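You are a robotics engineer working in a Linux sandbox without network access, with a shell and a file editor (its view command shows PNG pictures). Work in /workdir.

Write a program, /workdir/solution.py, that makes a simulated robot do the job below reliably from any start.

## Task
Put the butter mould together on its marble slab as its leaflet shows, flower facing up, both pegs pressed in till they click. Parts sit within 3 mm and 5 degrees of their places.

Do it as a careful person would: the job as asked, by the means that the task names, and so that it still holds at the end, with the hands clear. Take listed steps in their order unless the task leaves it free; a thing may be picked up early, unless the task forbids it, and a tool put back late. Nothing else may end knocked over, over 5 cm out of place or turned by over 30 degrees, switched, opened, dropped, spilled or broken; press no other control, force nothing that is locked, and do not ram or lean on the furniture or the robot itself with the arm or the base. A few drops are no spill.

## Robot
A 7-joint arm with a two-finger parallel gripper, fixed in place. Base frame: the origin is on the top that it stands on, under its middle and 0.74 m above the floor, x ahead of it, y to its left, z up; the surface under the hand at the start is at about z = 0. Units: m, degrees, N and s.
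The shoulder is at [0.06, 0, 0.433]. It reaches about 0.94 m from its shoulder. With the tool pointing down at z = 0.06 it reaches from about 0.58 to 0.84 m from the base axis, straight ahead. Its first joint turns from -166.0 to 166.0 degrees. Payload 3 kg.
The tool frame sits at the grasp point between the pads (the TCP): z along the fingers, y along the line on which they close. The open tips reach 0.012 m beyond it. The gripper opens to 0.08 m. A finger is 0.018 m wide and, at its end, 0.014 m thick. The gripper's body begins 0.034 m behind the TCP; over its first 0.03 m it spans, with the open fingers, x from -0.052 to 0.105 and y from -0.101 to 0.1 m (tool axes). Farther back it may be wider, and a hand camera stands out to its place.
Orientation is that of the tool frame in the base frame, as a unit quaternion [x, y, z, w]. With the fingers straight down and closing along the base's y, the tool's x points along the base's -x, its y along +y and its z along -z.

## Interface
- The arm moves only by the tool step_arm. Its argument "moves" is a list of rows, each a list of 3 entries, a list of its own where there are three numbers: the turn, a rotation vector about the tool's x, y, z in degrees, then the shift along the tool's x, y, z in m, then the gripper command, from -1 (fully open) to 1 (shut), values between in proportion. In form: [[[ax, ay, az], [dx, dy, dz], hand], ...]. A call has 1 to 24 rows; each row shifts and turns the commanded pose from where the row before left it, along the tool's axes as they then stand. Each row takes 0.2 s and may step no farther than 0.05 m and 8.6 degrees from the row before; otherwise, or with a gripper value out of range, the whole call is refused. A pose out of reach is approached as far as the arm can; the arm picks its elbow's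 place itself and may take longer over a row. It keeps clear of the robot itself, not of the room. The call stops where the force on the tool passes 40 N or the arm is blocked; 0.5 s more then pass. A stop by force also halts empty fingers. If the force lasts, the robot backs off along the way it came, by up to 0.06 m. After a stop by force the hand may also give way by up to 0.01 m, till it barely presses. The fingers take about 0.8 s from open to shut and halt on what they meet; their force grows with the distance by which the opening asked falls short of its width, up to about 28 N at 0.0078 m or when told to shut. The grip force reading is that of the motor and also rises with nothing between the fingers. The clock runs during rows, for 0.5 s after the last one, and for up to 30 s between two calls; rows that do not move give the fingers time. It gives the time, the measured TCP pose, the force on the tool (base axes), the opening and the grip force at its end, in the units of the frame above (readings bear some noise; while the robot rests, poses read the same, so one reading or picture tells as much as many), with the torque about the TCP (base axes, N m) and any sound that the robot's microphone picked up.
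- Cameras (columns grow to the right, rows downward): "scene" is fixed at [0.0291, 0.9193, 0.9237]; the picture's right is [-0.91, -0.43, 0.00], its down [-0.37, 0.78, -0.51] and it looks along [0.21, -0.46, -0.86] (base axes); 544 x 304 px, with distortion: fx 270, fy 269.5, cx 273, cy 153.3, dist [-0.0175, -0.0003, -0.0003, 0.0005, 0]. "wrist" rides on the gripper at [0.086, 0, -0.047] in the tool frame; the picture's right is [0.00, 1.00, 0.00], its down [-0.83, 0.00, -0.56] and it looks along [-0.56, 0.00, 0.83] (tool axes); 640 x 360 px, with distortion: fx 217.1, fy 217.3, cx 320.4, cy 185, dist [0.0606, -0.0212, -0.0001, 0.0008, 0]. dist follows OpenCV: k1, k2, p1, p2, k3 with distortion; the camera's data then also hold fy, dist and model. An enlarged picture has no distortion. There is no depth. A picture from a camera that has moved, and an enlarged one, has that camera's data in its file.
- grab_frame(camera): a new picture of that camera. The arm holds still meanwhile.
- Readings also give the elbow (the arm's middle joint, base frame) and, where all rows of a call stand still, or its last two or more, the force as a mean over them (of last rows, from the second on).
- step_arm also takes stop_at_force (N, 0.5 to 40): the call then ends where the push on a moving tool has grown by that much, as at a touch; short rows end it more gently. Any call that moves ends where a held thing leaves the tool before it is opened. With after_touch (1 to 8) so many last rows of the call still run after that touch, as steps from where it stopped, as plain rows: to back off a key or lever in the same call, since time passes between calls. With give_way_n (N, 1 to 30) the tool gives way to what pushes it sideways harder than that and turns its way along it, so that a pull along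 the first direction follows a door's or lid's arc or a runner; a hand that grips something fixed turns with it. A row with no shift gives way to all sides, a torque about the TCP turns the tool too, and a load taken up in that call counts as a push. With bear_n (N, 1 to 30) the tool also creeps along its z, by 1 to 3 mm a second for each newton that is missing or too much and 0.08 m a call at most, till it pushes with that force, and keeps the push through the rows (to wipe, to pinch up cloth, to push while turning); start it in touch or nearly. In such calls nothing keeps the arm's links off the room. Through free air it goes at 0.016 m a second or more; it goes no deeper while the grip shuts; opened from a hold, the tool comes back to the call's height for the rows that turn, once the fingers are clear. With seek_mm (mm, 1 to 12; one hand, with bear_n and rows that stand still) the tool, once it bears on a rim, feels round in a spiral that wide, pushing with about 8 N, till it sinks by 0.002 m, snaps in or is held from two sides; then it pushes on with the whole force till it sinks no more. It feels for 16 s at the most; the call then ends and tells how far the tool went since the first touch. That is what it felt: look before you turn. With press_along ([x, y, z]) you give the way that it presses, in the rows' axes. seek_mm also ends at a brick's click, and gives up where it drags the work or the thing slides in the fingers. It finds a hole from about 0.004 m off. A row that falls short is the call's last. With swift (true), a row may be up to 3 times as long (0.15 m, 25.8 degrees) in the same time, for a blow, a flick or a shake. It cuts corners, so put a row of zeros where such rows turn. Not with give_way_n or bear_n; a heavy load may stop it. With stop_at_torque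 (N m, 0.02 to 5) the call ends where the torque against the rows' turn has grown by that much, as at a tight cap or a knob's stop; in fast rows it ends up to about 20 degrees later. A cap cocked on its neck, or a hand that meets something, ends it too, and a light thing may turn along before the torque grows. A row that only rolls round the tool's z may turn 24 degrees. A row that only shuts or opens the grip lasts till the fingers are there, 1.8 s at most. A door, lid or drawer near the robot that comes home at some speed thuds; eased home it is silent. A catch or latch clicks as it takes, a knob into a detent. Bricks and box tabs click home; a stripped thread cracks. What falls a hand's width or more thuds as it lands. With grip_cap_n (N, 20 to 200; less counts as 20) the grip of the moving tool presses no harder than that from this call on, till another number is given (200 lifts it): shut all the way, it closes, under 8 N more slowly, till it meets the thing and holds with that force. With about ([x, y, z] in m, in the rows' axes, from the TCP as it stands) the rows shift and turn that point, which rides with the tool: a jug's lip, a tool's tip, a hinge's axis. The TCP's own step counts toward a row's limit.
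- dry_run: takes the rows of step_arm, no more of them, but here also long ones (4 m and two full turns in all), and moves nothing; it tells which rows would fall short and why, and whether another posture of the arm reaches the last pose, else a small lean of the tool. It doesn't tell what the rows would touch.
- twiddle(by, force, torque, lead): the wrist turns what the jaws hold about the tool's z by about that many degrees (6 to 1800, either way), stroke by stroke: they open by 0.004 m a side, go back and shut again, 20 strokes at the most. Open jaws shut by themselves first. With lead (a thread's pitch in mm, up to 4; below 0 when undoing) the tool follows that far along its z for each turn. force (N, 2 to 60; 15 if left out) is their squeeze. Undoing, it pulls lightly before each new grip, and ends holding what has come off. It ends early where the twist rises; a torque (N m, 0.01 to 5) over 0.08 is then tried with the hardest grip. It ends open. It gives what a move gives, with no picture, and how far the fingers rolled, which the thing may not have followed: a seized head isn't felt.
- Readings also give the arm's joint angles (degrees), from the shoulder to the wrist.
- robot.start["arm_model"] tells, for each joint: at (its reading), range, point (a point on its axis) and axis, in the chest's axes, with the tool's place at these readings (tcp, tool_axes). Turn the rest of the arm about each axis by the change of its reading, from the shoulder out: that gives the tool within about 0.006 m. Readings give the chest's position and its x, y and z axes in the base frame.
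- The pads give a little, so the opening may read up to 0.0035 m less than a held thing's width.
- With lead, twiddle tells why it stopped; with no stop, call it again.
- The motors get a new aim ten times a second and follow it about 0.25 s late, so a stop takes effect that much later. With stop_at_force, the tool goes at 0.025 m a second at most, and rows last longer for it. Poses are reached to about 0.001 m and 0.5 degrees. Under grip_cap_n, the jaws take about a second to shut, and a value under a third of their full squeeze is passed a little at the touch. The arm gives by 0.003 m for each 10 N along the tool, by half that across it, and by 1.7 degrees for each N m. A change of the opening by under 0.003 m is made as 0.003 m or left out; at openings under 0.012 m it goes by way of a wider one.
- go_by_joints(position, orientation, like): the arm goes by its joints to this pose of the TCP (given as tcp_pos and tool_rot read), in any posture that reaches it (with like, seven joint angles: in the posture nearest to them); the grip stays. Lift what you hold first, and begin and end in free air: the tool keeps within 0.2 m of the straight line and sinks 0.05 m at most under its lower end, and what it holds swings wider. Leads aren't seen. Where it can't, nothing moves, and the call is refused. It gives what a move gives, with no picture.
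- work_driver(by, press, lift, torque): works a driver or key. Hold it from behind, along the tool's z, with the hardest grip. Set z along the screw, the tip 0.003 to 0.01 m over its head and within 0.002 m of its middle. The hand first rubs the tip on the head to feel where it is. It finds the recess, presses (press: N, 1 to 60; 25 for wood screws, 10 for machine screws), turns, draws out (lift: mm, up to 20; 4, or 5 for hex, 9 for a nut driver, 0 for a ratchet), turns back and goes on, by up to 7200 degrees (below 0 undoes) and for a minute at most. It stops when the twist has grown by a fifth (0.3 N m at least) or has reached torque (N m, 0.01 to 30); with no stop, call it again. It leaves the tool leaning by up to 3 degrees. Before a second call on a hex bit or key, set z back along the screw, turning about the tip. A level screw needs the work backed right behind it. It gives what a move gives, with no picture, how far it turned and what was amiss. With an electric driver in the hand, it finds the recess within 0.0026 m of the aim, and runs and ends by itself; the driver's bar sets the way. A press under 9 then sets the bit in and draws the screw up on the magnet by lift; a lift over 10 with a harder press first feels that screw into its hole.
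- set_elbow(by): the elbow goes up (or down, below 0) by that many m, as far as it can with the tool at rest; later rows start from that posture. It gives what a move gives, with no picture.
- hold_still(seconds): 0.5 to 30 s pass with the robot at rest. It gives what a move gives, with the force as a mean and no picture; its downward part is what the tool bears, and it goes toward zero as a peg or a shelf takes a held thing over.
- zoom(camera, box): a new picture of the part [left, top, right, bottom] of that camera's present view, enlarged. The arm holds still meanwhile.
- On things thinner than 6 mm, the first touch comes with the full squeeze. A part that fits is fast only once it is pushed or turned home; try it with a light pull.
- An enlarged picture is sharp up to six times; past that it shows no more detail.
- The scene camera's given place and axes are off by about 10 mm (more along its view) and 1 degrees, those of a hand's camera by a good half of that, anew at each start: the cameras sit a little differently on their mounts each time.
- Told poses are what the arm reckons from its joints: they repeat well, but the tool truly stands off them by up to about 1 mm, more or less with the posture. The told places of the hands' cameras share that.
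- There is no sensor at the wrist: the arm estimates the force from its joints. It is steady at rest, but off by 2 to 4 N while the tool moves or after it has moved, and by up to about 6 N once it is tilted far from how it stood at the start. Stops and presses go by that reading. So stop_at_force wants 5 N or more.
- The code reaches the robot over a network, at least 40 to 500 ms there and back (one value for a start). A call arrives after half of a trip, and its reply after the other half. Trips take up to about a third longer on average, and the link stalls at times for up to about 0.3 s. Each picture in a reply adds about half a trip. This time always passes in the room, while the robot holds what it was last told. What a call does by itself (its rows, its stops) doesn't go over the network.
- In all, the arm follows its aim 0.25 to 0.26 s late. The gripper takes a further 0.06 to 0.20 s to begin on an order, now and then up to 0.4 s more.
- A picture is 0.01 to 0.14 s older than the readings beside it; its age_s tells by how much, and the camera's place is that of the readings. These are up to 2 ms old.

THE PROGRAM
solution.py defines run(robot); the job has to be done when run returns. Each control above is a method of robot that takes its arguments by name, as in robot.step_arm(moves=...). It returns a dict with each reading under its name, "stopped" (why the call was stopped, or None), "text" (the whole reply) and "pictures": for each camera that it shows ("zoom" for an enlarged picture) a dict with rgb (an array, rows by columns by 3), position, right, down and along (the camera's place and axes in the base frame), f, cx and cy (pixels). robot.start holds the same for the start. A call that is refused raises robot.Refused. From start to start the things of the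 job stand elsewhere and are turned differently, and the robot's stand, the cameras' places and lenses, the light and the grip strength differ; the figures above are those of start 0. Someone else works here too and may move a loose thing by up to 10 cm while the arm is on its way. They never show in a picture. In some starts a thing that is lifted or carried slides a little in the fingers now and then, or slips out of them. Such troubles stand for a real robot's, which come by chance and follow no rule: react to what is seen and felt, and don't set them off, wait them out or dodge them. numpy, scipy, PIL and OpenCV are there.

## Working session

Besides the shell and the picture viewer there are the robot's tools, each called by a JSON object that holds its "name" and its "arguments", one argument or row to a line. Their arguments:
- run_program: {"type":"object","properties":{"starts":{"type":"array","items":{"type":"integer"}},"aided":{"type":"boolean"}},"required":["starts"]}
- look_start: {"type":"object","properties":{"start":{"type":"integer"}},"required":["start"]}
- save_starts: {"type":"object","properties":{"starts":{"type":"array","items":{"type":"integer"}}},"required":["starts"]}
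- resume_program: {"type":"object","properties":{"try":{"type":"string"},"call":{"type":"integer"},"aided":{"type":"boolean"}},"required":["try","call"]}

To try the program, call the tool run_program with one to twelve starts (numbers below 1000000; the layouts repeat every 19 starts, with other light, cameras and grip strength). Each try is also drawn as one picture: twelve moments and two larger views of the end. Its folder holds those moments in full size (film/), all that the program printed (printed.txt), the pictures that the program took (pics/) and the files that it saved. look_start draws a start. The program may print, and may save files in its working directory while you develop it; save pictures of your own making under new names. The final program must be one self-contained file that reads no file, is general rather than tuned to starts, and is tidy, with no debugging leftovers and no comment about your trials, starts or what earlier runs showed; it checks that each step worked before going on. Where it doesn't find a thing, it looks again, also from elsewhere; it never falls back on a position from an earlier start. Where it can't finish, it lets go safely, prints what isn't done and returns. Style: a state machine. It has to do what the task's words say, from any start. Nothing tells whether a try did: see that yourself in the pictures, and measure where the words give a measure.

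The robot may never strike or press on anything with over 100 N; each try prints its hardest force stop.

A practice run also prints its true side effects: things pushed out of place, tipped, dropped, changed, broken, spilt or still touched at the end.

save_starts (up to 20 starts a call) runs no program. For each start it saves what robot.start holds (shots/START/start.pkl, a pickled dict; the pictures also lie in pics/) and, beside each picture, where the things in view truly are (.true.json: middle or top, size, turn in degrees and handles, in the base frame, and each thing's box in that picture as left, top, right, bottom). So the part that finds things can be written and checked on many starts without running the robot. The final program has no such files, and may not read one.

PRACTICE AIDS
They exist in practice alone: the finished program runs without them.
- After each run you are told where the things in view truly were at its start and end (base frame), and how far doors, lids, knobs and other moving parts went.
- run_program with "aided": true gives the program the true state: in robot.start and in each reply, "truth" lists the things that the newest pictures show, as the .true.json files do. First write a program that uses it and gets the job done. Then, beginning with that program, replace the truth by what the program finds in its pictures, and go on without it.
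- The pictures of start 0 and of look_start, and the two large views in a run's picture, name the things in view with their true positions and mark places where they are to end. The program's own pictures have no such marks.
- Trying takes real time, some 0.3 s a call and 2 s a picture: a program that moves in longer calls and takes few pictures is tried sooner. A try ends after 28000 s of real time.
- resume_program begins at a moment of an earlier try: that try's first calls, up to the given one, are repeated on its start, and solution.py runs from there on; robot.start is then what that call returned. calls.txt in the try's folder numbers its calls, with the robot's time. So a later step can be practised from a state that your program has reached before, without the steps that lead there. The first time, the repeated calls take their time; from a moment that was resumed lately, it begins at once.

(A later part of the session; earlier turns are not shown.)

```bash
cd /workdir && cat src/e_route.py src/f_scene.py src/g_plan.py
```

```text
# --------------------------------------------------------------------------------------- routes

MARGIN = 20.
EASY_LOW, EASY_HIGH = np.array([(-150, -40, -40, 45, -140, 8, -195), (150, 80, 40, 165, 140, 140, 105)])


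def arm_clearance(joints, hand, obstacles):
    forearm, wrist, tool = link_frames(joints)
    return np.min([FOREARM_BOXES.clearance(forearm, obstacles), WRIST_BOXES.clearance(wrist, obstacles),
                   hand.clearance(tool, obstacles)], 0)


def lifted(pose, joints, hand, obstacles):
    """The lowest pose straight above this one at which the hand is well clear, with its posture."""
    poses = np.array([shift(z=rise) @ pose for rise in range(0, 170, 10)])
    room = hand.clearance(poses, obstacles, MARGIN + 2)
    best = pose, joints, room[0]
    for higher, gap in zip(poses[1:], room[1:]):
        joints, _ = posture(higher, joints)
        if joints is None or best[2] > MARGIN:
            break
        if gap > best[2] + 1:
            best = higher, joints, gap
    return best[:2]


def hops(corners, strides):
    """The postures on the way through some, such that no joint turns by more than its stride at a time."""
    return np.concatenate([np.linspace(a, b, 1 + math.ceil((np.abs(b - a) / strides).max()))[1:]
                           for a, b in itertools.pairwise(corners)])


def postures_above(joints, low, high, random):
    """Postures near a given one, within limits, that raise the hand by various heights without swinging it much."""
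    tool, chosen = link_frames(joints[None])[2][0], [joints]
    for rise in range(25, 250, 25):
        tries = np.clip(chosen[-1] + random.normal(0, 4, (500, 7)), low, high)
        tools = link_frames(tries)[2]
        misses = (np.linalg.norm(tools[:, :3, 3] - tool[:3, 3] - rise * Z, axis=1) + .2 * np.abs(tries - joints).sum(1)
                  + 50 * np.linalg.norm(tools[:, :3, :3] - tool[:3, :3], axis=(1, 2)))
        chosen.append(tries[misses.argmin()])
    return np.array(chosen)


def route(first, last, hand, obstacles, random):
    """The postures of a short, low and clear way from one posture of the arm to another.

    It is the shortest path through postures strewn round the direct way. A leg is checked only when it is
    needed, and the postures at the ends of a blocked leg become less attractive.
    """
    ends = np.array([first, last])
    tips, at_ends = link_frames(ends)[2][:, :3, 3], arm_clearance(ends, hand, obstacles)
    least = np.minimum(at_ends - 1.5, at_ends * .45)

    def clear(joints):
        away = np.linalg.norm(link_frames(joints)[2][:, None, :3, 3] - tips, axis=2)
        return arm_clearance(joints, hand, obstacles) >= np.minimum(MARGIN, (least + .1 * away).min(1))

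    @cache
    def passable(a, b):
        return clear(hops(nodes[[a, b]], 2.5)).all()

    low, high = np.minimum(EASY_LOW, ends.min(0)), np.maximum(EASY_HIGH, ends.max(0))
    above = [postures_above(end, low, high, random) for end in ends]
    shares = random.uniform(0, 1, (160, 1))
    strewn = (1 - shares) * random.choice(above[0], 160) + shares * random.choice(above[1], 160)
    strewn += random.uniform(0, 1.5, (160, 1)) * random.normal((0, -8, 0, 0, 0, 0, 0), (10, 12, 5, 14, 10, 14, 14), (160, 7))
    strewn = np.concatenate([above[0][1:], above[1][1:], np.clip(strewn, low, high)])
    nodes = np.concatenate([ends, strewn[clear(strewn)]])
    heights = link_frames(nodes)[2][:, 2, 3]
    costs = np.linalg.norm((nodes[:, None] - nodes) * (1, 1.5, 1, 1.5, .7, .7, .5), axis=2) + 12 + (heights[:, None] + heights) / 25
    for _ in range(400):
        before, way = dijkstra(costs, indices=1, return_predecessors=True)[1], [0]
        while before[way[-1]] >= 0:
            way.append(before[way[-1]])
        if way[-1] != 1:
            break
        blocked = [(a, b) for a, b in itertools.pairwise(way) if not passable(min(a, b), max(a, b))]
        if not blocked:
            return hops(nodes[way], (60, 45, 60, 45, 70, 70, 150))
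        for a, b in blocked:
            costs[a, b] = costs[b, a] = np.inf
            costs[[a, b]] += 12 * (np.array([[a], [b]]) > 1)
    raise NoWay('there is no clear way for the arm')


def viewpoints(target, distances, joints, hand, obstacles):
    """Poses from which the hand's camera sees a place from different sides, one for each distance."""
    chosen, sights = [], []
    for distance in distances:
        poses = []
        for yaw, pitch in itertools.product(range(0, 360, 30), (0, 15, 30)):
            camera = hand_pose((0, 0, 0), yaw, pitch) @ CAMERA_IN_TOOL
            poses.append(hand_pose(target - distance * camera[:3, 2] - camera[:3, 3], yaw, pitch))
        choices = []
        for pose, room in zip(poses, hand.clearance(np.array(poses), obstacles, 40)):
            there, cost = posture(pose) if room >= 40 else (None, np.inf)
            if cost < 2.5 and arm_clearance(there[None], hand, obstacles)[0] > MARGIN:
                sight = np.append((pose @ CAMERA_IN_TOOL)[:3, 2], .35 * pose[:3, 1])
                novelty = min((np.linalg.norm(sight - other) for other in sights), default=0)
                choices.append((min(novelty, .8) - .2 * cost - np.abs(there - joints).max() / 500, there, pose, sight))
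        if choices:
            _, joints, pose, sight = max(choices, key=lambda choice: choice[0])
            chosen.append(pose)
            sights.append(sight)
    return chosen


# ---------------------------------------------------------------------------------------- scene

def overview(views, colour, cell, height):
    """The hull of a colour over all that the arm can reach."""
    return Hull(views, colour, (-300, -950, 4), (1000, 950, height), cell)


def upright(shape):
    return [shift(z=6 * bool(shape.pinches)) @ shape.stances[0]]


def lying(shape):
    return [shift(z=height) @ stance for stance in shape.stances for height in (3, 22, 96)]


def leaning(shape):
    poses = [spin(angle * towards(side)) @ stance for stance in shape.stances for side in range(0, 360, 90) for angle in (15, 35)]
    return [shift(z=6 - carry(pose, shape.corners)[:, 2].min()) @ pose for pose in poses]


class Scene:
    """What is known about the table and the things on it. The places of the mould are in the slab's frame."""

    def __init__(self):
        self.places = [Thing(shape, seat) for shape, seats in STEPS for seat in seats]
        self.slab, self.filled, self.loose, self.fixtures = None, [], [], []
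        self.unknown = Boxes.around([block(1200, 1200, (0, 280))])
        self.ground = self.table = self.bare = None

    @property
    def empty(self):
        return [place for place in self.places if place not in self.filled]

    @property
    def missing(self):
        """The shapes of the parts that have not been found."""
        shapes = [place.shape for place in self.empty]
        for part in self.loose:
            with suppress(ValueError):
                shapes.remove(part.shape)
        return shapes

    def in_place(self, place):
        return Thing(place.shape, self.slab.pose @ place.pose)

    def mould(self, without=None):
        return [self.slab, *(self.in_place(place) for place in self.filled if place is not without)] if self.slab else []

    def around(self, without=None):
        """The things that are not part of the mould."""
        return [thing for thing in self.fixtures + self.loose if thing is not without]

    def things(self, without=None):
        return self.mould() + self.around(without)

    def obstacles(self, without=None):
        return sum((thing.boxes for thing in self.things(without)), FIXED + self.unknown)

    def count(self, shape):
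        return sum(thing.shape is shape for thing in self.fixtures)

    def find_slab(self, views):
        """Finds the slab in wide pictures, each taken alone, as the camera's mount may not be known yet."""
        guesses = [Thing(SLAB, pose) for pose in overview(views, 'white', 8, 60).guesses(SLAB, upright(SLAB), 5)]
        fits = [examine(guess, [view], [], np.array([12, 12, 7, .6, .6, 5]))
                for guess in guesses for view in views if view.shows(view.project(guess.centre), 30)]
        fits = [(slab, fit) for slab, fit in fits if fit.support > .55]
        if not fits:
            raise Trouble('the slab was not found')
        self.slab = max(fits, key=lambda pair: pair[1].evidence)[0]

    def find_fixtures(self, views):
        for shape, number, cell, height in ((LEAFLET, 1, 16, 320), (TRAY, 2, 6, 9)):
            if self.count(shape) < number:
                hull = overview(views, shape.colour, cell, height)
                for thing in self.fixtures:
                    hull.remove(thing)
                self.fixtures += recognise([shape] * (number - self.count(shape)), hull, views, self.things(), upright)

    def map_table(self, views):
        """Finds the table's top, the bare part of it, and what stands on it besides the known things."""
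        green, blue = (overview(views, colour, 10, 5) for colour in ('green', 'blue'))
        self.ground, self.bare = green.points[:, :, 0], green.filled[..., 0] > .7
        _, patches, sizes, _ = cv2.connectedComponentsWithStats(cv2.morphologyEx(self.bare.astype(np.uint8), cv2.MORPH_OPEN, np.ones((5, 5))))
        areas = sizes[:, cv2.CC_STAT_AREA] * (np.arange(len(sizes)) > 0)
        points = np.concatenate([self.ground[areas[patches] > areas.max() / 10],
                                 *(carry(thing.pose, thing.shape.corners) for thing in self.things())])
        middle, size, yaw = cv2.minAreaRect(points[:, :2].astype(np.float32))
        self.table = shift(*middle) @ spin(yaw * Z), np.array(size) / 2
        odd = self.on_table(self.ground, 0) & ((green.share + blue.share < .3) & (green.seeing > 1))[..., 0]
        odd = cv2.morphologyEx(odd.astype(np.uint8), cv2.MORPH_OPEN, np.ones((5, 5)))[::3, ::3] > 0
        height = 120 if self.count(LEAFLET) else 280
        cells = np.array([shift(x, y, height / 2) for x, y, _ in self.ground[::3, ::3][odd]]).reshape(-1, 4, 4)
        self.unknown = Boxes(cells, np.tile((20, 20, height / 2), (len(cells), 1)))
        self.explain()

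    def room_at(self, points, without=None):
        """How far places on the table are from the known things and the robot's stand."""
        known = sum((thing.boxes for thing in self.things(without)), Boxes(FIXED.poses[1:], FIXED.halves[1:]))
        posts = np.array([shift(*point[:2]) for point in points]).reshape(-1, 4, 4)
        return Boxes.around([block(1, 1, (1, 120))]).clearance(posts, known, 160)

    def explain(self):
        """Drops those unknown obstacles that have turned out to be known things."""
        still = self.room_at(self.unknown.poses[:, :3, 3]) > 45
        self.unknown = Boxes(self.unknown.poses[still], self.unknown.halves[still])

    def on_table(self, points, inset):
        pose, half = self.table
        return (np.abs(carry(inverse(pose), points)[..., :2]) < half - inset).all(-1)

    def stray_wood(self, hull, margin):
        """Leaves in a hull only what is over the table and is none of the known things."""
        hull.filled *= self.on_table(hull.points, 2 * margin)
        for thing in self.things():
            if thing.shape.colour != 'blue':
                hull.remove(thing, margin if thing.shape is not LEAFLET else 15)
        return hull

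    def wood_spots(self, views):
        """The places where the pictures show wood that is not accounted for, those near the slab first."""
        hull = self.stray_wood(overview(views, 'wood', 10, 35), 12)
        amount = cv2.GaussianBlur(hull.filled.max(2), (0, 0), 6)
        spots = hull.points[:, :, -1][(amount == cv2.dilate(amount, np.ones((21, 21)))) & (amount > .006)]
        return sorted(spots, key=lambda spot: np.linalg.norm(spot - self.slab.centre))

    def find_parts(self, views, spot):
        """Finds anew the parts round a spot. Where there are too many of a kind, those that fit best are kept."""
        self.loose = [part for part in self.loose if np.linalg.norm((part.centre - spot)[:2]) > 170]
        hull = self.stray_wood(Hull(views, 'wood', (*spot[:2] - 240, 2), (*spot[:2] + 240, 150), 4), 3)
        wanted, found = [place.shape for place in self.empty], []
        for rests in (upright, lying, leaning):
            if rests is upright or not found:
                found += recognise(wanted, hull, views, self.things(), rests)
        for part in found:
            part.pose = settled(part, views, self.things() + [other for other in found if other is not part]).pose
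            stand = {PEG: HOLDER, LONG_BOARD: RAILS, SHORT_BOARD: RAILS}.get(part.shape)
            if stand and slant(part.pose[:3, 2]) < 5 and abs(part.pose[2, 3] - 8) < 3 and not self.filled:
                self.fixtures.append(Thing(stand, part.pose.copy()))
        parts = sorted(self.loose + found, key=lambda part: -part.support)
        self.loose = [part for shape in dict.fromkeys(wanted)
                      for part in [part for part in parts if part.shape is shape][:wanted.count(shape)]]
        self.explain()

    def free_spots(self, part):
        """A few bare places, well within reach, where a part may be put down."""
        points = self.ground[::2, ::2][self.bare[::2, ::2]] * (1, 1, 0)
        room = cv2.distanceTransform(self.bare.astype(np.uint8), cv2.DIST_L2, 5)[::2, ::2][self.bare[::2, ::2]] * 10
        room = np.minimum(room + 20, self.room_at(points, part))
        merit = (room - .5 * np.abs(np.linalg.norm((points - SHOULDER)[:, :2], axis=1) - 480)
                 - .1 * np.linalg.norm(points - part.centre, axis=1))
        merit[room < 45 + part.shape.size.max() / 4] = -np.inf
        spots = []
        while len(spots) < 3 and merit.max(initial=-np.inf) > -np.inf:
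            spots.append(points[merit.argmax()])
            merit[np.linalg.norm(points - spots[-1], axis=1) < 130] = -np.inf
        return spots


# --------------------------------------------------------------------------------------- grasps

STAND_OFF = 65.
TAKING_SPARE, LEAVING_SPARE = 22., 9.


def hand_boxes(opening):
    return PALM + fingers(min(opening, FULL_OPENING))


@dataclass
class Holds:
    """Ways of holding a part: the tool's poses in the part's frame, the widths there and how insecure each is."""
    poses: np.ndarray
    widths: np.ndarray
    costs: np.ndarray

    def with_another(self, pose, width):
        return Holds(np.append(self.poses, [pose], 0), np.append(self.widths, width), np.append(self.costs, 0))


@cache
def holds_of(shape):
    def depths(poses, points):
        return shape.depth(points @ poses[:, :3, :3].transpose(0, 2, 1) + poses[:, None, :3, 3])

    kept = []
    for pinch in shape.pinches:
        along = X if abs(pinch.axis[2]) > .5 else Z
        frame = np.eye(4)
        frame[:3, :3] = np.column_stack([np.cross(pinch.axis, along), pinch.axis, along])
        poses = np.array([shift(*place) @ frame @ spin(angle * Y) @ spin(roll * Z)
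                          for place in pinch.places for angle in range(0, 360, 10) for roll in (0, 180)])
        poses = poses[PALM.clearance(poses, shape.boxes) > 4]
        inner = min(pinch.width + LEAVING_SPARE, FULL_OPENING) / 2
        poses = poses[depths(poses, grid((-9, 0, 9), both_ways(inner), range(12, -60, -8))).min(1) > .5]
        pads = [grid(np.linspace(-8, 8, 7), [side], np.linspace(-7, 11, 10)) for side in both_ways(pinch.width / 2 - 1.5)]
        contact = np.min([ramp(depths(poses, pad), 1, -1).mean(1) for pad in pads], 0)
        contact /= contact.max()
        kept += [(pose, pinch.width, 2.5 * (1 - share) ** 2) for pose, share in zip(poses, contact) if share > .17]
    return Holds(*map(np.array, zip(*kept)))


def hand_costs(part, holds, obstacles, spare):
    """How awkward each way of holding a part is where it stands; infinite where the hand has no room."""
    tools = part.pose @ holds.poses
    tilt, slope = np.degrees(np.arccos(np.clip(-tools[:, 2, 2], -1, 1))), np.degrees(np.arcsin(np.clip(tools[:, 2, 1], -1, 1)))
    lever = np.linalg.norm((tools[:, :3, 3] - part.centre)[:, :2], axis=1)
    costs = holds.costs / 2 + (tilt / 45) ** 2 + (slope / 20) ** 2 + (lever / 60) ** 2 * (.2 + part.shape.volume / 1e5)
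    costs[(tilt > 92) | (np.abs(slope) > 50)] = np.inf
    for width in np.unique(holds.widths):
        for boxes, least, ample in ((fingers(min(width + spare, FULL_OPENING)), .9, 3), (PALM, 2.5, 14)):
            for back in (0, STAND_OFF / 2):
                index = np.flatnonzero((holds.widths == width) & np.isfinite(costs))
                gap = boxes.clearance(tools[index] @ shift(z=-back), obstacles, ample)
                costs[index] += np.where(gap < least, np.inf, .4 * ramp(gap, ample, least))
    return costs


def arm_cost(tool, rise, obstacles):
    """How awkward it is for the arm to come to a pose of the tool along the fingers and from above."""
    joints, cost = posture(tool)
    if joints is None:
        return np.inf
    near = [posture(pose, joints) for pose in (tool @ shift(z=-STAND_OFF), shift(z=rise) @ tool)]
    if any(other is None for other, _ in near):
        return np.inf
    forearm, wrist, _ = link_frames(np.array([joints] + [other for other, _ in near]))
    gap = min(FOREARM_BOXES.clearance(forearm, obstacles).min(), WRIST_BOXES.clearance(wrist, obstacles).min())
    return np.inf if gap < 5 else max(cost, *(other for _, other in near)) + ramp(gap, 25, 5)


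@dataclass
class Goal:
    """Where a part is let go: its pose, and the place in the mould that it then drops into, by so much."""
    pose: np.ndarray
    place: Thing = None
    drop: float = 0.


@dataclass
class Transfer:
    part: Thing
    hold: np.ndarray
    width: float
    goal: Goal
    cost: float


def plan_transfer(part, goals, rests, obstacles, shunned, held=None):
    """The first leg of the easiest way to bring a part to a goal, if need be by way of rests on the table.

    The cost of the arm's posture is taken as middling until a promising way needs it. None if there is no way.
    """
    shape, middling, regrip = part.shape, .7, 3.
    holds = holds_of(shape).with_another(held.hold, held.width) if held else holds_of(shape)
    stops = [Goal(part.pose), *goals, *rests]
    costs = np.array([hand_costs(Thing(shape, stop.pose), holds, obstacles, LEAVING_SPARE if stop.place else TAKING_SPARE)
                      for stop in stops]) + middling
    checked = np.zeros(costs.shape, bool)
    for stop, row in zip(stops, costs):
        if stop.place:
            lenses = (shift(z=shape.hover - stop.drop) @ stop.pose @ holds.poses @ CAMERA_IN_TOOL)[:, :3, 3]
            foot = stop.pose[:3, 3] + (10 - stop.drop) * Z
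            row += stop.drop / 6 + apart(part.pose, stop.pose)[1] / 180
            row[np.isfinite(row)] += hidden(lenses[np.isfinite(row)], foot, [obstacles.planes()])
    if held:
        costs[0, :-1], costs[0, -1], checked[0, -1] = np.inf, 0, True
    ends, possible = np.arange(1, 1 + len(goals)), np.isfinite(costs)
    tools = np.concatenate([stop.pose @ holds.poses[row] for stop, row in zip(stops, possible)])
    for _ in range(1500):
        values = np.full(len(stops), np.inf)
        values[ends] = 0
        for _ in range(4 if rests else 1):
            onward = (costs + values[:, None]).min(0)
            values[1 + len(goals):] = regrip + (costs[1 + len(goals):] + onward).min(1)
        if not np.isfinite((costs[0] + onward).min()):
            break
        steps, here = [], 0
        while here not in ends:
            hold = (costs[here] + onward).argmin()
            steps += [(here, hold), (here := (costs[:, hold] + values).argmin(), hold)]
        unchecked = [step for step in steps if not checked[step]]
        if not unchecked:
            there, hold = steps[1]
            return Transfer(part, holds.poses[hold], holds.widths[hold], stops[there], sum(costs[step] for step in steps))
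        for stop, hold in unchecked:
            tool = stops[stop].pose @ holds.poses[hold]
            failures = sum(max(apart(tool, other)) < 17 for other in shunned)
            rise = shape.hover + 15 if stops[stop].place else 50
            alike = np.isfinite(costs) & ~checked
            alike[alike] = np.abs(tools[alike[possible]] - tool).max((1, 2)) < .01
            costs[alike] += arm_cost(tool, rise, obstacles) - middling + 2.5 * failures
            checked |= alike
    return None


def seat_goals(scene, places):
    return [Goal(shift(z=drop) @ scene.slab.pose @ place.pose @ symmetry, place, drop)
            for place in places for symmetry in place.shape.symmetries for drop in place.shape.drops]


def rest_goals(scene, part, stances):
    return [Goal(shift(*spot) @ spin((azimuth(spot) + yaw) * Z) @ stance)
            for spot in scene.free_spots(part) for stance in stances for yaw in range(0, 360, 45)]


def fingertips_on(point, obstacles):
    """The easiest pose of the tool in which the shut fingertips bear on a point from above."""
    tools = np.array([hand_pose(point, yaw, pitch) @ shift(9 * np.sign(pitch), 0, -12)
                      for yaw in range(0, 360, 15) for pitch in both_ways(0, 10, 20, 30, 45)])
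    tools = tools[PALM.clearance(tools, obstacles) > 6]
    costs = [arm_cost(tool, 40, obstacles) + slant(-tool[:3, 2]) / 8 for tool in tools]
    if not np.isfinite(costs).any():
        raise NoWay('the fingertips cannot get there')
    return tools[np.argmin(costs)]
```

```bash
cd /workdir && cat src/h_job.py dev/tail.py dev/off.py dev/u5.py
```

```text
# ------------------------------------------------------------------------------------------ job

MOST_SETBACKS = 30
SEEN = .5


class Job:
    """The state machine. Each state is a method that returns the next state."""

    def __init__(self, robot):
        self.robot, self.arm, self.eye, self.scene = robot, Arm(robot), Eye(), Scene()
        self.wide = View(robot.start['pictures']['wrist'], self.arm.opening, self.eye)
        self.arm.tie(self.wide.tool)
        self.views, self.leads, self.shunned = [], [], []
        self.transfer, self.setbacks, self.sweeps, self.tries = None, 0, 0, 0

    def run(self):
        state = self.survey
        while state:
            try:
                state = state()
            except (Trouble, self.robot.Refused) as trouble:
                print(f'{state.__name__}: {trouble}')
                self.setbacks += 1
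                state = self.recover

    # ------------------------------------------------------------------------- moving and looking

    @property
    def held(self):
        """The part in the fingers, as a list of one or none."""
        return [Thing(self.transfer.part.shape, self.arm.pose @ inverse(self.transfer.hold))] if self.arm.loaded else []

    @property
    def hand(self):
        return sum((part.boxes.moved(inverse(self.arm.pose)) for part in self.held), hand_boxes(self.arm.opening))

    def go(self, goal):
        """Rises till the hand is clear, goes over by the joints, and comes down to a pose."""
        arm, hand, obstacles = self.arm, self.hand, self.scene.obstacles()
        last = posture(goal)[0]
        if last is None:
            raise NoWay('a pose is out of reach')
        arm.follow([lifted(arm.aim, arm.joints, hand, obstacles)[0]], 20)
        for joints in route(arm.joints, lifted(goal, last, hand, obstacles)[1], hand, obstacles):
            arm.take_posture(joints)
        if not arm.follow([goal], 20):
            raise Trouble('the arm was stopped on its way')

    def picture(self, points=None):
        """A picture of the hand's camera, enlarged round some points if they are given."""
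        if points is None:
            picture = self.robot.grab_frame(camera='wrist')['pictures']['wrist']
        else:
            picture = self.robot.zoom(camera='wrist', box=self.wide.box_round(points, self.arm.pose))['pictures']['zoom']
        view = View(picture, self.arm.opening, self.eye)
        self.arm.tie(view.tool)
        return view

    def look_from(self, poses, points=None):
        views = []
        for pose in poses:
            with suppress(NoWay):
                self.go(pose)
                self.arm.rest()
                views.append(self.picture(points))
        if not views:
            raise NoWay('there is no place to look from')
        return views

    def look_round(self, spot, radius, distances):
        """Enlarged pictures of the surroundings of a spot, from several sides."""
        rim = [spot + radius * towards(angle) for angle in range(0, 360, 30)]
        return self.look_from(viewpoints(spot, distances, self.hand, self.scene.obstacles()), np.array(rim))

    def sweep(self):
        """Wide pictures from high over the table, from other places each time."""
        self.sweeps += 1
        angles = np.arange(-84, 85, 28) + 14 * (self.sweeps % 3 - 1)
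        stops = zip(angles, itertools.cycle([(380, 30), (540, 25)][::(-1) ** self.sweeps]))
        poses = [hand_pose(SHOULDER * (1, 1, 0) + reach * towards(angle) + 400 * Z, angle, pitch) for angle, (reach, pitch) in stops]
        return self.look_from(poses[::-1] if azimuth(self.arm.pose[:3, 3]) > 0 else poses)

    # ------------------------------------------------------------------------------------ finding

    def survey(self):
        self.arm.set_jaws(FULL_OPENING)
        self.views = self.sweep()
        self.scene.find_slab(self.views)
        return self.calibrate

    def calibrate(self):
        """Learns from the slab how the camera truly sits, and maps the table."""
        scene, slab = self.scene, self.scene.slab
        near = self.look_round(slab.centre, 150, (440, 440, 440))
        self.eye.mount, slab.pose = first_mount(slab, near, [])
        self.eye.calibrate(slab, near, [], (4, 2.5))
        scene.find_fixtures(self.views + near)
        scene.map_table(self.views)
        near += self.look_round(slab.centre, 130, (280, 280, 200))
        if self.eye.calibrate(slab, near + self.views, scene.around(), (3, 2, 1.5)) < SEEN:
            scene.slab = None
            raise Trouble('the slab does not fit its pictures')
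        self.leads = scene.wood_spots(self.views)
        return self.search

    def search(self):
        """Looks closely at the next place that may hold missing parts."""
        scene = self.scene
        if not self.leads:
            self.setbacks += 3
            self.views = self.sweep()
            scene.find_fixtures(self.views)
            self.leads = scene.wood_spots(self.views)
            if not self.leads:
                raise Trouble(f'no {scene.missing[0].name} was found')
        spot = placed(np.eye(4), self.leads.pop(0))[:3, 3] * (1, 1, 0) + 40 * Z
        scene.find_parts(self.look_round(spot, 190, (360, 360, 360)), spot)
        return self.search if scene.missing and self.leads else self.choose

    # ------------------------------------------------------------------------------------- taking

    def choose(self):
        """Plans how to bring a part to its place for the next step of the leaflet."""
        scene = self.scene
        if not scene.empty:
            return self.inspect
        shape = scene.empty[0].shape
        parts = self.held or [part for part in scene.loose if part.shape is shape]
        if not parts:
            return self.search
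        goals = seat_goals(scene, [place for place in scene.empty if place.shape is shape])
        held = self.transfer if self.arm.loaded else None
        for stances in ([], shape.stances):
            plans = [plan_transfer(part, goals, rest_goals(scene, part, stances), scene.obstacles(part), self.shunned, held)
                     for part in parts]
            if any(plans):
                self.transfer, self.tries = min(filter(None, plans), key=lambda plan: plan.cost), 0
                return self.bring if held else self.approach
        raise NoWay(f'there is no way to bring the {shape.name} to its place')

    def approach(self):
        """Goes up to the part and checks that it still stands as it did."""
        scene, part, hold = self.scene, self.transfer.part, self.transfer.hold
        self.arm.set_jaws(self.transfer.width + TAKING_SPARE)
        self.go(part.pose @ hold @ shift(z=-STAND_OFF))
        self.arm.rest()
        views = [self.picture(carry(part.pose, 1.2 * part.shape.corners - .2 * part.shape.centre))]
        found, fit = examine(part, views, scene.things(part), np.array([4, 4, 1, 1, 1, 3]))
        if fit.support < SEEN:
            scene.loose.remove(part)
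            self.leads.insert(0, part.centre)
            raise Trouble(f'the {part.shape.name} is not where it was')
        before, part.pose = part.pose, settled(found, views, scene.things(part)).pose
        return self.choose if max(apart(before, part.pose)) > 6 else self.grip

    def grip(self):
        arm, transfer = self.arm, self.transfer
        tool = transfer.part.pose @ transfer.hold
        self.shunned.append(tool)
        arm.follow([tool @ shift(z=-STAND_OFF)])
        if not arm.reaches(tool):
            raise NoWay(f'the {transfer.part.shape.name} is out of reach')
        if arm.feel_to(tool, 9, 5) > 3:
            arm.follow([tool @ shift(z=-STAND_OFF)], 15)
            raise Trouble('the fingers met something on their way in')
        arm.set_jaws(0)
        if abs(arm.opening + .6 - transfer.width) > 3.5:
            arm.set_jaws(transfer.width + TAKING_SPARE)
            arm.follow([tool @ shift(z=-STAND_OFF)], 15)
            raise Trouble(f'the fingers did not close squarely on the {transfer.part.shape.name}')
        self.shunned.pop()
        self.scene.loose.remove(transfer.part)
        arm.loaded = True
        return self.bring

    # ------------------------------------------------------------------------------------ placing

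    def above_goal(self, height):
        """The pose of the tool that holds the part so high over its goal."""
        return shift(z=height) @ self.transfer.goal.pose @ self.transfer.hold

    def bring(self):
        goal = self.transfer.goal
        if not goal.place:
            self.go(self.above_goal(30))
            return self.put_down
        self.go(self.above_goal(goal.place.shape.hover - goal.drop + 15))
        return self.align

    def measure(self):
        """Finds how the part sits in the fingers and where the mould stands; tells how well they fit."""
        scene, transfer = self.scene, self.transfer
        self.arm.rest()
        part = self.held[0]
        seat = shift(z=-transfer.goal.drop) @ transfer.goal.pose
        views = [self.picture(), self.picture(np.concatenate([carry(pose, part.shape.corners) for pose in (part.pose, seat)]))]
        turn = 4 if part.shape is PLUNGER else .7
        in_hand = locate([part], views, scene.things(), self.arm.pose, np.array([3, 1, 3, .7, 4, turn]))
        part.pose = in_hand.motion @ part.pose
        mould = locate(scene.mould(), views, [part, *scene.around()], shift(*scene.slab.centre), np.array([2, 2, 1.5, .2, .2, 1]))
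        transfer.hold = inverse(part.pose) @ self.arm.pose
        scene.slab.pose, transfer.goal.pose = mould.motion @ scene.slab.pose, mould.motion @ transfer.goal.pose
        return in_hand.support, mould.support

    def align(self):
        """Brings the part right over its place, by looking at both."""
        arm, goal = self.arm, self.transfer.goal
        for _ in range(5):
            self.measure()
            over = self.above_goal(goal.place.shape.hover - goal.drop - 4)
            if max(apart(arm.pose, over)) < .5:
                break
            arm.feel_to(over, 9)
        return self.insert

    def insert(self):
        arm, goal = self.arm, self.transfer.goal
        beyond = 0 if goal.drop else 1.5
        if arm.feel_to(self.above_goal(-beyond), 9) < beyond + 2:
            return self.release
        arm.follow([self.above_goal(goal.place.shape.hover - goal.drop)], 10)
        self.tries += 1
        if self.tries < 4:
            return self.align
        self.shunned.append(self.above_goal(0))
        raise Trouble(f'the {goal.place.shape.name} does not go into its place')

    def let_go(self):
        arm = self.arm
        arm.loaded = False
        arm.set_jaws(self.transfer.width + LEAVING_SPARE)
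        arm.follow([arm.aim @ shift(z=-STAND_OFF)], 12)

    def put_down(self):
        """Sets the part on the table, to be taken anew."""
        self.arm.feel_to(self.above_goal(-10), 7)
        part = self.held[0]
        self.let_go()
        self.scene.loose.append(part)
        return self.choose

    def release(self):
        place = self.transfer.goal.place
        self.let_go()
        self.scene.filled.append(place)
        return self.press if place.shape is PEG else self.verify

    def press(self):
        """Presses a peg in with the shut fingertips till it clicks."""
        arm, scene, place = self.arm, self.scene, self.transfer.goal.place
        top = carry(scene.in_place(place).pose, PEG.size * Z)
        arm.set_jaws(0)
        tool = fingertips_on(top, scene.obstacles())
        self.go(shift(z=30) @ tool)
        arm.feel_to(shift(z=-9) @ tool, 30)
        print('press', arm.heard, arm.stopped, (arm.pose - tool)[:3, 3], arm.force)
        arm.follow([shift(z=45) @ tool], 15)
        arm.set_jaws(FULL_OPENING / 2)
        return self.verify

    # ----------------------------------------------------------------------------------- checking

    def astray(self, place, views):
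        """The part of a place as the pictures show it, and whether it is off that place."""
        scene = self.scene
        part, others = scene.in_place(place), scene.mould(place) + scene.around()
        found, fit = examine(part, views, others, np.array([2, 2, 3, 1.5, 1.5, 2]))
        distance, angle = misfit(part.shape, found.pose, part.pose)
        print('check', part.shape.name, (inverse(part.pose) @ found.pose)[:3, 3].round(1), round(angle, 1), round(fit.support, 2))
        return found, fit.support < SEEN or distance > 2.5 or angle > 4

    def verify(self):
        place = self.transfer.goal.place
        self.arm.rest()
        self.astray(place, [self.picture()])
        return self.choose

    def inspect(self):
        scene = self.scene
        views = self.look_round(scene.slab.centre + 50 * Z, 130, (280, 280, 280))
        for place in scene.filled:
            self.astray(place, views)
        return self.finish

    def recover(self):
        if self.setbacks > MOST_SETBACKS:
            return self.finish
        return self.choose if self.scene.table is not None and self.scene.slab else self.survey

    def finish(self):
        for place in self.scene.empty:
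            print(f'not done: {place.shape.name}')
        return None


def run(robot):
    Job(robot).run()


# ======================================================================= development only
import pickle, time, traceback, copy
np.set_printoptions(precision=1, suppress=True, linewidth=200)
NAMES = {'grooved marble slab': SLAB, 'long mould board': LONG_BOARD, 'short mould board': SHORT_BOARD, 'walnut yoke': YOKE,
         'carved flower print': PRINT, 'butter plunger': PLUNGER, 'boxwood peg': PEG, 'butter mould leaflet': LEAFLET,
         'mould parts board': TRAY, 'mould board rack': TRAY}
LOG = []
COST = {}
T0 = time.time()
LIMIT = 900
STOP = None
TXT = open('log.txt', 'w')
def say(*a):
    print(*a, file=TXT, flush=True)
_print = print
def print(*a, **k):
    _print(*a, **k)
    if 'file' not in k: _print('   !!', *a, file=TXT, flush=True)
def desc(p): return '%.1f %.1f %.1f yaw %.1f tilt %.1f' % (*p[:3, 3], heading(p[:3, 0]), slant(p[:3, 2]))
def plain(t): return None if t is None else (t.shape.name, t.pose.copy())
class Spy:
    def __init__(self, robot):
        self.r, self.start, self.Refused, self.n, self.t, self.truth, self.job = robot, robot.start, robot.Refused, 0, 0, None, None
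    def __getattr__(self, name):
        def call(**k):
            self.n += 1
            if time.time() - T0 > LIMIT: raise SystemError('out of real time')
            t0 = time.time()
            try:
                r = getattr(self.r, name)(**k)
                c = COST.setdefault(name, [0, 0, 0]); c[0] += 1; c[1] += time.time() - t0; c[2] += r.get('t', self.t) - self.t
            except self.Refused as e:
                say('   #%d %s REFUSED %s' % (self.n, name, e)); raise
            self.t = r.get('t', self.t)
            if r.get('truth'): self.truth = r['truth']
            e = dict(n=self.n, call=name, args=k, reply={a: b for a, b in r.items() if a not in ('pictures', 'text', 'arm_model')})
            for cam, p in (r.get('pictures') or {}).items():
                j, sc = self.job, self.job.scene
                e['pic'] = dict(cam=cam, data={a: b for a, b in p.items() if a != 'rgb'}, opening=j.arm.opening, mount=j.eye.mount.copy(), cast=j.eye.cast.copy(),
                                state=self.state, slab=plain(sc.slab), loose=[plain(t) for t in sc.loose], fixtures=[plain(t) for t in sc.fixtures],
                                filled=[sc.places.index(t) for t in sc.filled], held=[plain(t) for t in j.held], tool=j.arm.pose.copy(),
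                                part=plain(j.transfer.part) if j.transfer else None, goal=j.transfer.goal.pose.copy() if j.transfer else None)
            LOG.append(e)
            if name == 'dry_run':
                if 'fall short' in r['text']: say('   #%d dry_run %s' % (self.n, r['text'][:300]))
            elif r.get('stopped') or r.get('heard') or 'out of reach' in r['text']:
                say('   #%d %s stopped=%s heard=%s f=%s tcp=%s w=%.1f q=%s' % (self.n, name, r.get('stopped'), r.get('heard'), r.get('force'), np.array(r['tcp_pos']) * 1e3, r['gripper_width'] * 1e3, np.round(r['joint angles'])))
            if name == 'go_by_joints' and np.abs(np.array(r['joint angles']) - k['like']).max() > 6 and abs(k['like'][1]) > 8:
                say('   #%d posture off' % self.n, np.array(k['like']), np.array(r['joint angles']))
            return r
        return call
def versus(thing):
    T = SPY.truth or []
    T = T if isinstance(T, list) else T['things']
    c = [t for t in T if NAMES.get(t['name']) is thing.shape]
    if not c: return ''
    mid = carry(thing.pose, (thing.shape.corners.max(0) + thing.shape.corners.min(0)) / 2)
    t = min(c, key=lambda t: np.linalg.norm(np.array(t['centre']) * 1e3 - mid))
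    yaw = t.get('yaw', 0) + (90 if thing.shape is YOKE else 180 if thing.shape is LONG_BOARD else 0)
    per = 360 if thing.shape is LONG_BOARD else 180
    return '[err %s %.0f truetilt %s]' % (mid - np.array(t['centre']) * 1e3, 0 if thing.shape.round else (heading(thing.pose[:3, 0]) - yaw + per / 2) % per - per / 2, t.get('tilt'))
def traced(cls, name, after=None):
    f = getattr(cls, name)
    def g(self, *a, **k):
        t0 = time.process_time()
        if cls is Job and name in STATES:
            SPY.state = name; say('%s #%d t=%.0f real=%.0f' % (name.upper(), SPY.n, SPY.t, time.time() - T0))
            if STOP and STOP(self, name): raise SystemError('stop')
        r = f(self, *a, **k)
        if after: after(self, r, *a)
        if time.process_time() - t0 > 4: say('   (%s took %.0f s cpu)' % (name, time.process_time() - t0))
        return r
    g.__name__ = name
    setattr(cls, name, g)
def listing(things):
    for t in things: say('     ', t.shape.name, desc(t.pose), versus(t))
def plan_text(j, r):
    t = j.transfer
    if t and r and r.__name__ in ('approach', 'bring'):
        q = [posture(p @ t.hold)[0] for p in (t.part.pose, t.goal.pose)]
        say('   plan', t.part.shape.name, 'cost %.1f' % t.cost, 'hold', t.hold[:3, 3], 'tilt %.0f' % slant(-(t.part.pose @ t.hold)[:3, 2]), 'w', t.width, 'drop', t.goal.drop, 'seat' if t.goal.place else 'rest ' + desc(t.goal.pose), 'q', *[None if a is None else a.round() for a in q])
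def measured(j, r):
    t = j.transfer
    d = inverse(t.goal.pose) @ j.held[0].pose
    say('   #%d sup %s off %s %s hold %s %s slab %s' % (SPY.n, '%.2f %.2f' % tuple(r)[:2] if r else '', d[:3, 3], turn_of(d), t.hold[:3, 3], '%.1f' % slant(-t.hold[:3, 2]), desc(j.scene.slab.pose)), versus(j.held[0]), versus(j.scene.slab))
STATES = [n for n in 'survey calibrate search choose approach grip bring align insert put_down release press verify inspect recover finish relocate make_room slide give_up review'.split() if hasattr(Job, n)]
AFTER = dict(survey=lambda j, r: listing([j.scene.slab]),
             calibrate=lambda j, r: (listing(j.scene.things()), say('   mount', j.eye.mount[:3, 3], turn_of(j.eye.mount).round(2).tolist(), 'cast', j.eye.cast.round(2).tolist(), 'unknown', len(j.scene.unknown.poses), 'leads', *j.leads)),
             search=lambda j, r: listing(j.scene.loose), choose=plan_text,
             approach=lambda j, r: listing([j.transfer.part]),
             grip=lambda j, r: say('   width %.1f' % j.arm.opening, 'q', j.arm.joints.round()),
             insert=lambda j, r: say('   ends', (inverse(j.transfer.goal.pose) @ j.held[0].pose)[:3, 3], j.arm.force, 'q', j.arm.joints.round()))
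for n in STATES: traced(Job, n, AFTER.get(n))
traced(Job, 'measure', measured)
def run(robot):
    global SPY
    SPY = Spy(robot)
    SPY.job = Job(SPY)
    t0 = time.time()
    try:
        SPY.job.run()
    except Exception:
        say(traceback.format_exc()[-1500:]); _print(traceback.format_exc()[-200:])
    finally:
        pickle.dump(LOG, open('log.pkl', 'wb'))
        say('cost', {k: [round(x) for x in v] for k, v in COST.items()})
        _print('calls', SPY.n, 'sim', SPY.t, 'real %.0f' % (time.time() - t0), 'cpu %.0f' % time.process_time(), 'setbacks', SPY.job.setbacks)
import sys,pickle,glob,json,time,os
src=''.join(open(f).read() for f in sorted(glob.glob('/workdir/src/*.py')))
open('/tmp/full.py','w').write(src); sys.path.insert(0,'/tmp')
from full import *
from PIL import Image,ImageDraw
np.set_printoptions(precision=2,suppress=True,linewidth=200)
NAMES={'grooved marble slab':SLAB,'long mould board':LONG_BOARD,'short mould board':SHORT_BOARD,'walnut yoke':YOKE,'carved flower print':PRINT,'butter plunger':PLUNGER,'boxwood peg':PEG,'butter mould leaflet':LEAFLET,'mould parts board':TRAY,'mould board rack':TRAY}
def truth_things(L):
    out=[]
    for t in L:
        if t['name'] in NAMES:
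            s=NAMES[t['name']]; yaw=t.get('yaw',0)+(90 if s is YOKE else 180 if s is LONG_BOARD else 0)
            out.append(Thing(s,shift(t['centre'][0]*1e3,t['centre'][1]*1e3,t['foot_top_z'][0]*1e3)@spin(yaw*Z)))
    return out
def truth(n): return truth_things(json.load(open(f'/workdir/shots/{n%19}/pics/000_scene.true.json'))['things'])
def survey(d):
    log,T=pickle.load(open(d+'/survey.pkl','rb'))
    e=Eye()
    return [(tag,View(p,w,e)) for tag,p,w,q in log]
def draw(v,things,others=(),s=1,col='red'):
    im=Image.fromarray((255*(v.image/255.)**.7).astype('u1'));im=im.resize((im.size[0]*s,im.size[1]*s),Image.BICUBIC);D=ImageDraw.Draw(im)
    if things:
        P,n=v.outline(things,others,3)
        for x,y in (v.project(P)+.5)*s-.5: D.point((round(x),round(y)),fill=col)
    return im
def sheet(ims,out,cols=3,scale=1):
    w=max(i.size[0] for i in ims);h=max(i.size[1] for i in ims);M=Image.new('RGB',(w*cols,h*((len(ims)+cols-1)//cols)))
    for i,im in enumerate(ims): M.paste(im,((i%cols)*w,(i//cols)*h))
    if scale!=1: M=M.resize((int(M.size[0]*scale),int(M.size[1]*scale)),Image.LANCZOS)
    M.save(out)
def classes(v):
    c={k:v.colour(k)[0] for k in ('wood','white','green','blue')}; a=np.stack([np.maximum(c['wood'],c['white']),np.maximum(c['green']*.6,c['white']),np.maximum(c['blue'],c['white'])],2)*(.4+.6*v.unblocked[...,None])
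    return Image.fromarray((255*a).astype('u1'))
def desc(p): return '%.1f %.1f %.1f yaw %.1f tilt %.1f'%(*p[:3,3],heading(p[:3,0]),slant(p[:3,2]))

E6=Eye();E6.mount=twisted(np.array([3.5,0,11.5,-.06,.5,.08]))
def old(name,e=E6):
    p=pickle.load(open('/workdir/runs/'+name+'.pkl','rb'));p['rgb']=np.array(Image.open('/workdir/runs/'+name+'.png').convert('RGB'))
    return View(p,p.get('w',80),e)
def crop(v,things,others,P,s,size=(440,440)):
    u=v.project(np.array(P,float));x0,y0=int(u[0]-size[0]/s/2),int(u[1]-size[1]/s/2)
    return draw(v,things,others,s).crop((x0*s,y0*s,x0*s+size[0],y0*s+size[1]))
def wire(im,v,boxes,s=1,col='yellow'):
    D=ImageDraw.Draw(im);C=grid((-1,1),(-1,1),(-1,1))
    for p,h in zip(boxes.poses,boxes.halves):
        for a,b in itertools.combinations(C,2):
            if (a!=b).sum()==1:
                u=v.project(carry(p,np.linspace(a*h,b*h,30)))
                for c,d in zip(u,u[1:]):
                    if min(*c,*d)>-3000: D.line([*((c+.5)*s),*((d+.5)*s)],fill=col)
    return im


SHAPES={s.name:s for s in NAMES.values()};SHAPES.update({'rails':RAILS,'peg holder':HOLDER})
def thing(p): return None if p is None else Thing(SHAPES[p[0]],p[1].copy())
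class Run:
    def __init__(self,name):
        self.dir='/workdir/runs/'+name if '/' not in name else name
        self.log=pickle.load(open(self.dir+'/log.pkl','rb'));self.pics={e['n']:e for e in self.log if 'pic' in e};self.eye=Eye();self.cache={}
        F=sorted((f for f in glob.glob(self.dir+'/pics/*.png') if not os.path.basename(f).startswith('000')),key=lambda f:int(os.path.basename(f).split('_')[0]));F=F[len(F)-len(self.pics):];self.files=dict(zip(self.pics,F))
        self.start=int(name.split('start')[1])
    def view(self,n):
        if n not in self.cache:
            p=self.pics[n]['pic'];d=dict(p['data']);d['rgb']=np.array(Image.open(self.files[n]).convert('RGB'))
            self.cache[n]=View(d,p['opening'],self.eye)
        return self.cache[n]
    def numbers(self,state=None,lo=0,hi=1e9): return [n for n,e in self.pics.items() if lo<=n<=hi and state in (None,e['pic']['state'])]
    def views(self,*a,**k): return [self.view(n) for n in self.numbers(*a,**k)]
    def scene(self,n,table=True):
        p=self.pics[n]['pic'];self.eye.mount,self.eye.cast=p['mount'].copy(),p['cast'].copy()
        s=Scene();s.slab=thing(p['slab']);s.loose=[thing(t) for t in p['loose']];s.fixtures=[thing(t) for t in p['fixtures']];s.filled=[s.places[i] for i in p['filled']]
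        if table: s.map_table(self.views('survey')[:7])
        return s
    def truth(self,n):
        T=self.pics[n]['reply'].get('truth') or [];return truth_things(T if isinstance(T,list) else T['things'])
def err(t,T):
    c=[misfit(t.shape,t.pose,u.pose) for u in T if u.shape is t.shape]
    return '%.1f/%.1f'%min(c) if c else '?'
from off import *
def scene(n):
    T=truth(n);sc=Scene();sc.slab=[t for t in T if t.shape is SLAB][0]
    sc.loose=[t for t in T if t.shape.pinches];sc.fixtures=[t for t in T if t.shape in(TRAY,LEAFLET)]
    for t in sc.loose:
        st={PEG:HOLDER,LONG_BOARD:RAILS,SHORT_BOARD:RAILS}.get(t.shape)
        if st: sc.fixtures.append(Thing(st,t.pose))
    sc.unknown=Boxes(np.zeros((0,4,4)),np.zeros((0,3)))
    return sc
if __name__=='__main__':
  rnd=np.random.default_rng(0)
  for n in (range(19) if len(sys.argv)<2 else map(int,sys.argv[1:])):
    sc=scene(n);out=[];here=hand_pose((400,100,350),14,0);q=posture(here)[0];cpu=0
    def go(goal,hand,start=None):
        global q,here,cpu
        t0=time.time();ob=sc.obstacles();q=lifted(here,q,hand,ob)[1];last=lifted(goal,posture(goal)[0],hand,ob)[1]
        try: H=route(q,last,hand,ob,rnd);r='%d^%d'%(len(H),link_frames(np.vstack([q,hops([q,*H],3)]))[2][:,2,3].max())
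        except NoWay:
            r='NOWAY'
            for j in (q,last):
                F=link_frames(j[None]);print('    ',j.round(),F[2][0][:3,3].round(),[B.clearance(f,o)[0].round() for B,f in zip((FOREARM_BOXES,WRIST_BOXES,hand),F) for o in (FIXED,ob)])
        cpu=max(cpu,time.time()-t0);here=goal;q=posture(goal)[0];return r
    while sc.empty:
        shape=sc.empty[0].shape;places=[p for p in sc.empty if p.shape is shape]
        P=[plan_transfer(t,seat_goals(sc,places),[],sc.obstacles(t),[]) for t in sc.loose if t.shape is shape]
        P=[p for p in P if p]
        if not P:
            out.append(shape.name[:5]+' NONE');sc.loose.remove([t for t in sc.loose if t.shape is shape][0]);sc.filled.append(places[0]);continue
        p=min(P,key=lambda p:p.cost)
        a=go(p.part.pose@p.hold@shift(z=-STAND_OFF),hand_boxes(p.width+22));here=p.part.pose@p.hold;q=posture(here,q)[0];sc.loose.remove(p.part)
        b=go(shift(z=shape.hover+15-p.goal.drop)@p.goal.pose@p.hold,hand_boxes(p.width)+shape.boxes.moved(inverse(p.hold)))
        here=p.goal.pose@p.hold@shift(z=-STAND_OFF);q=posture(here,q)[0]
        out.append('%s%.0f %s %s'%(shape.name[:2],p.cost,a,b));sc.filled.append(p.goal.place)
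    print(n,'%.1fs'%cpu,'|'.join(out))
```

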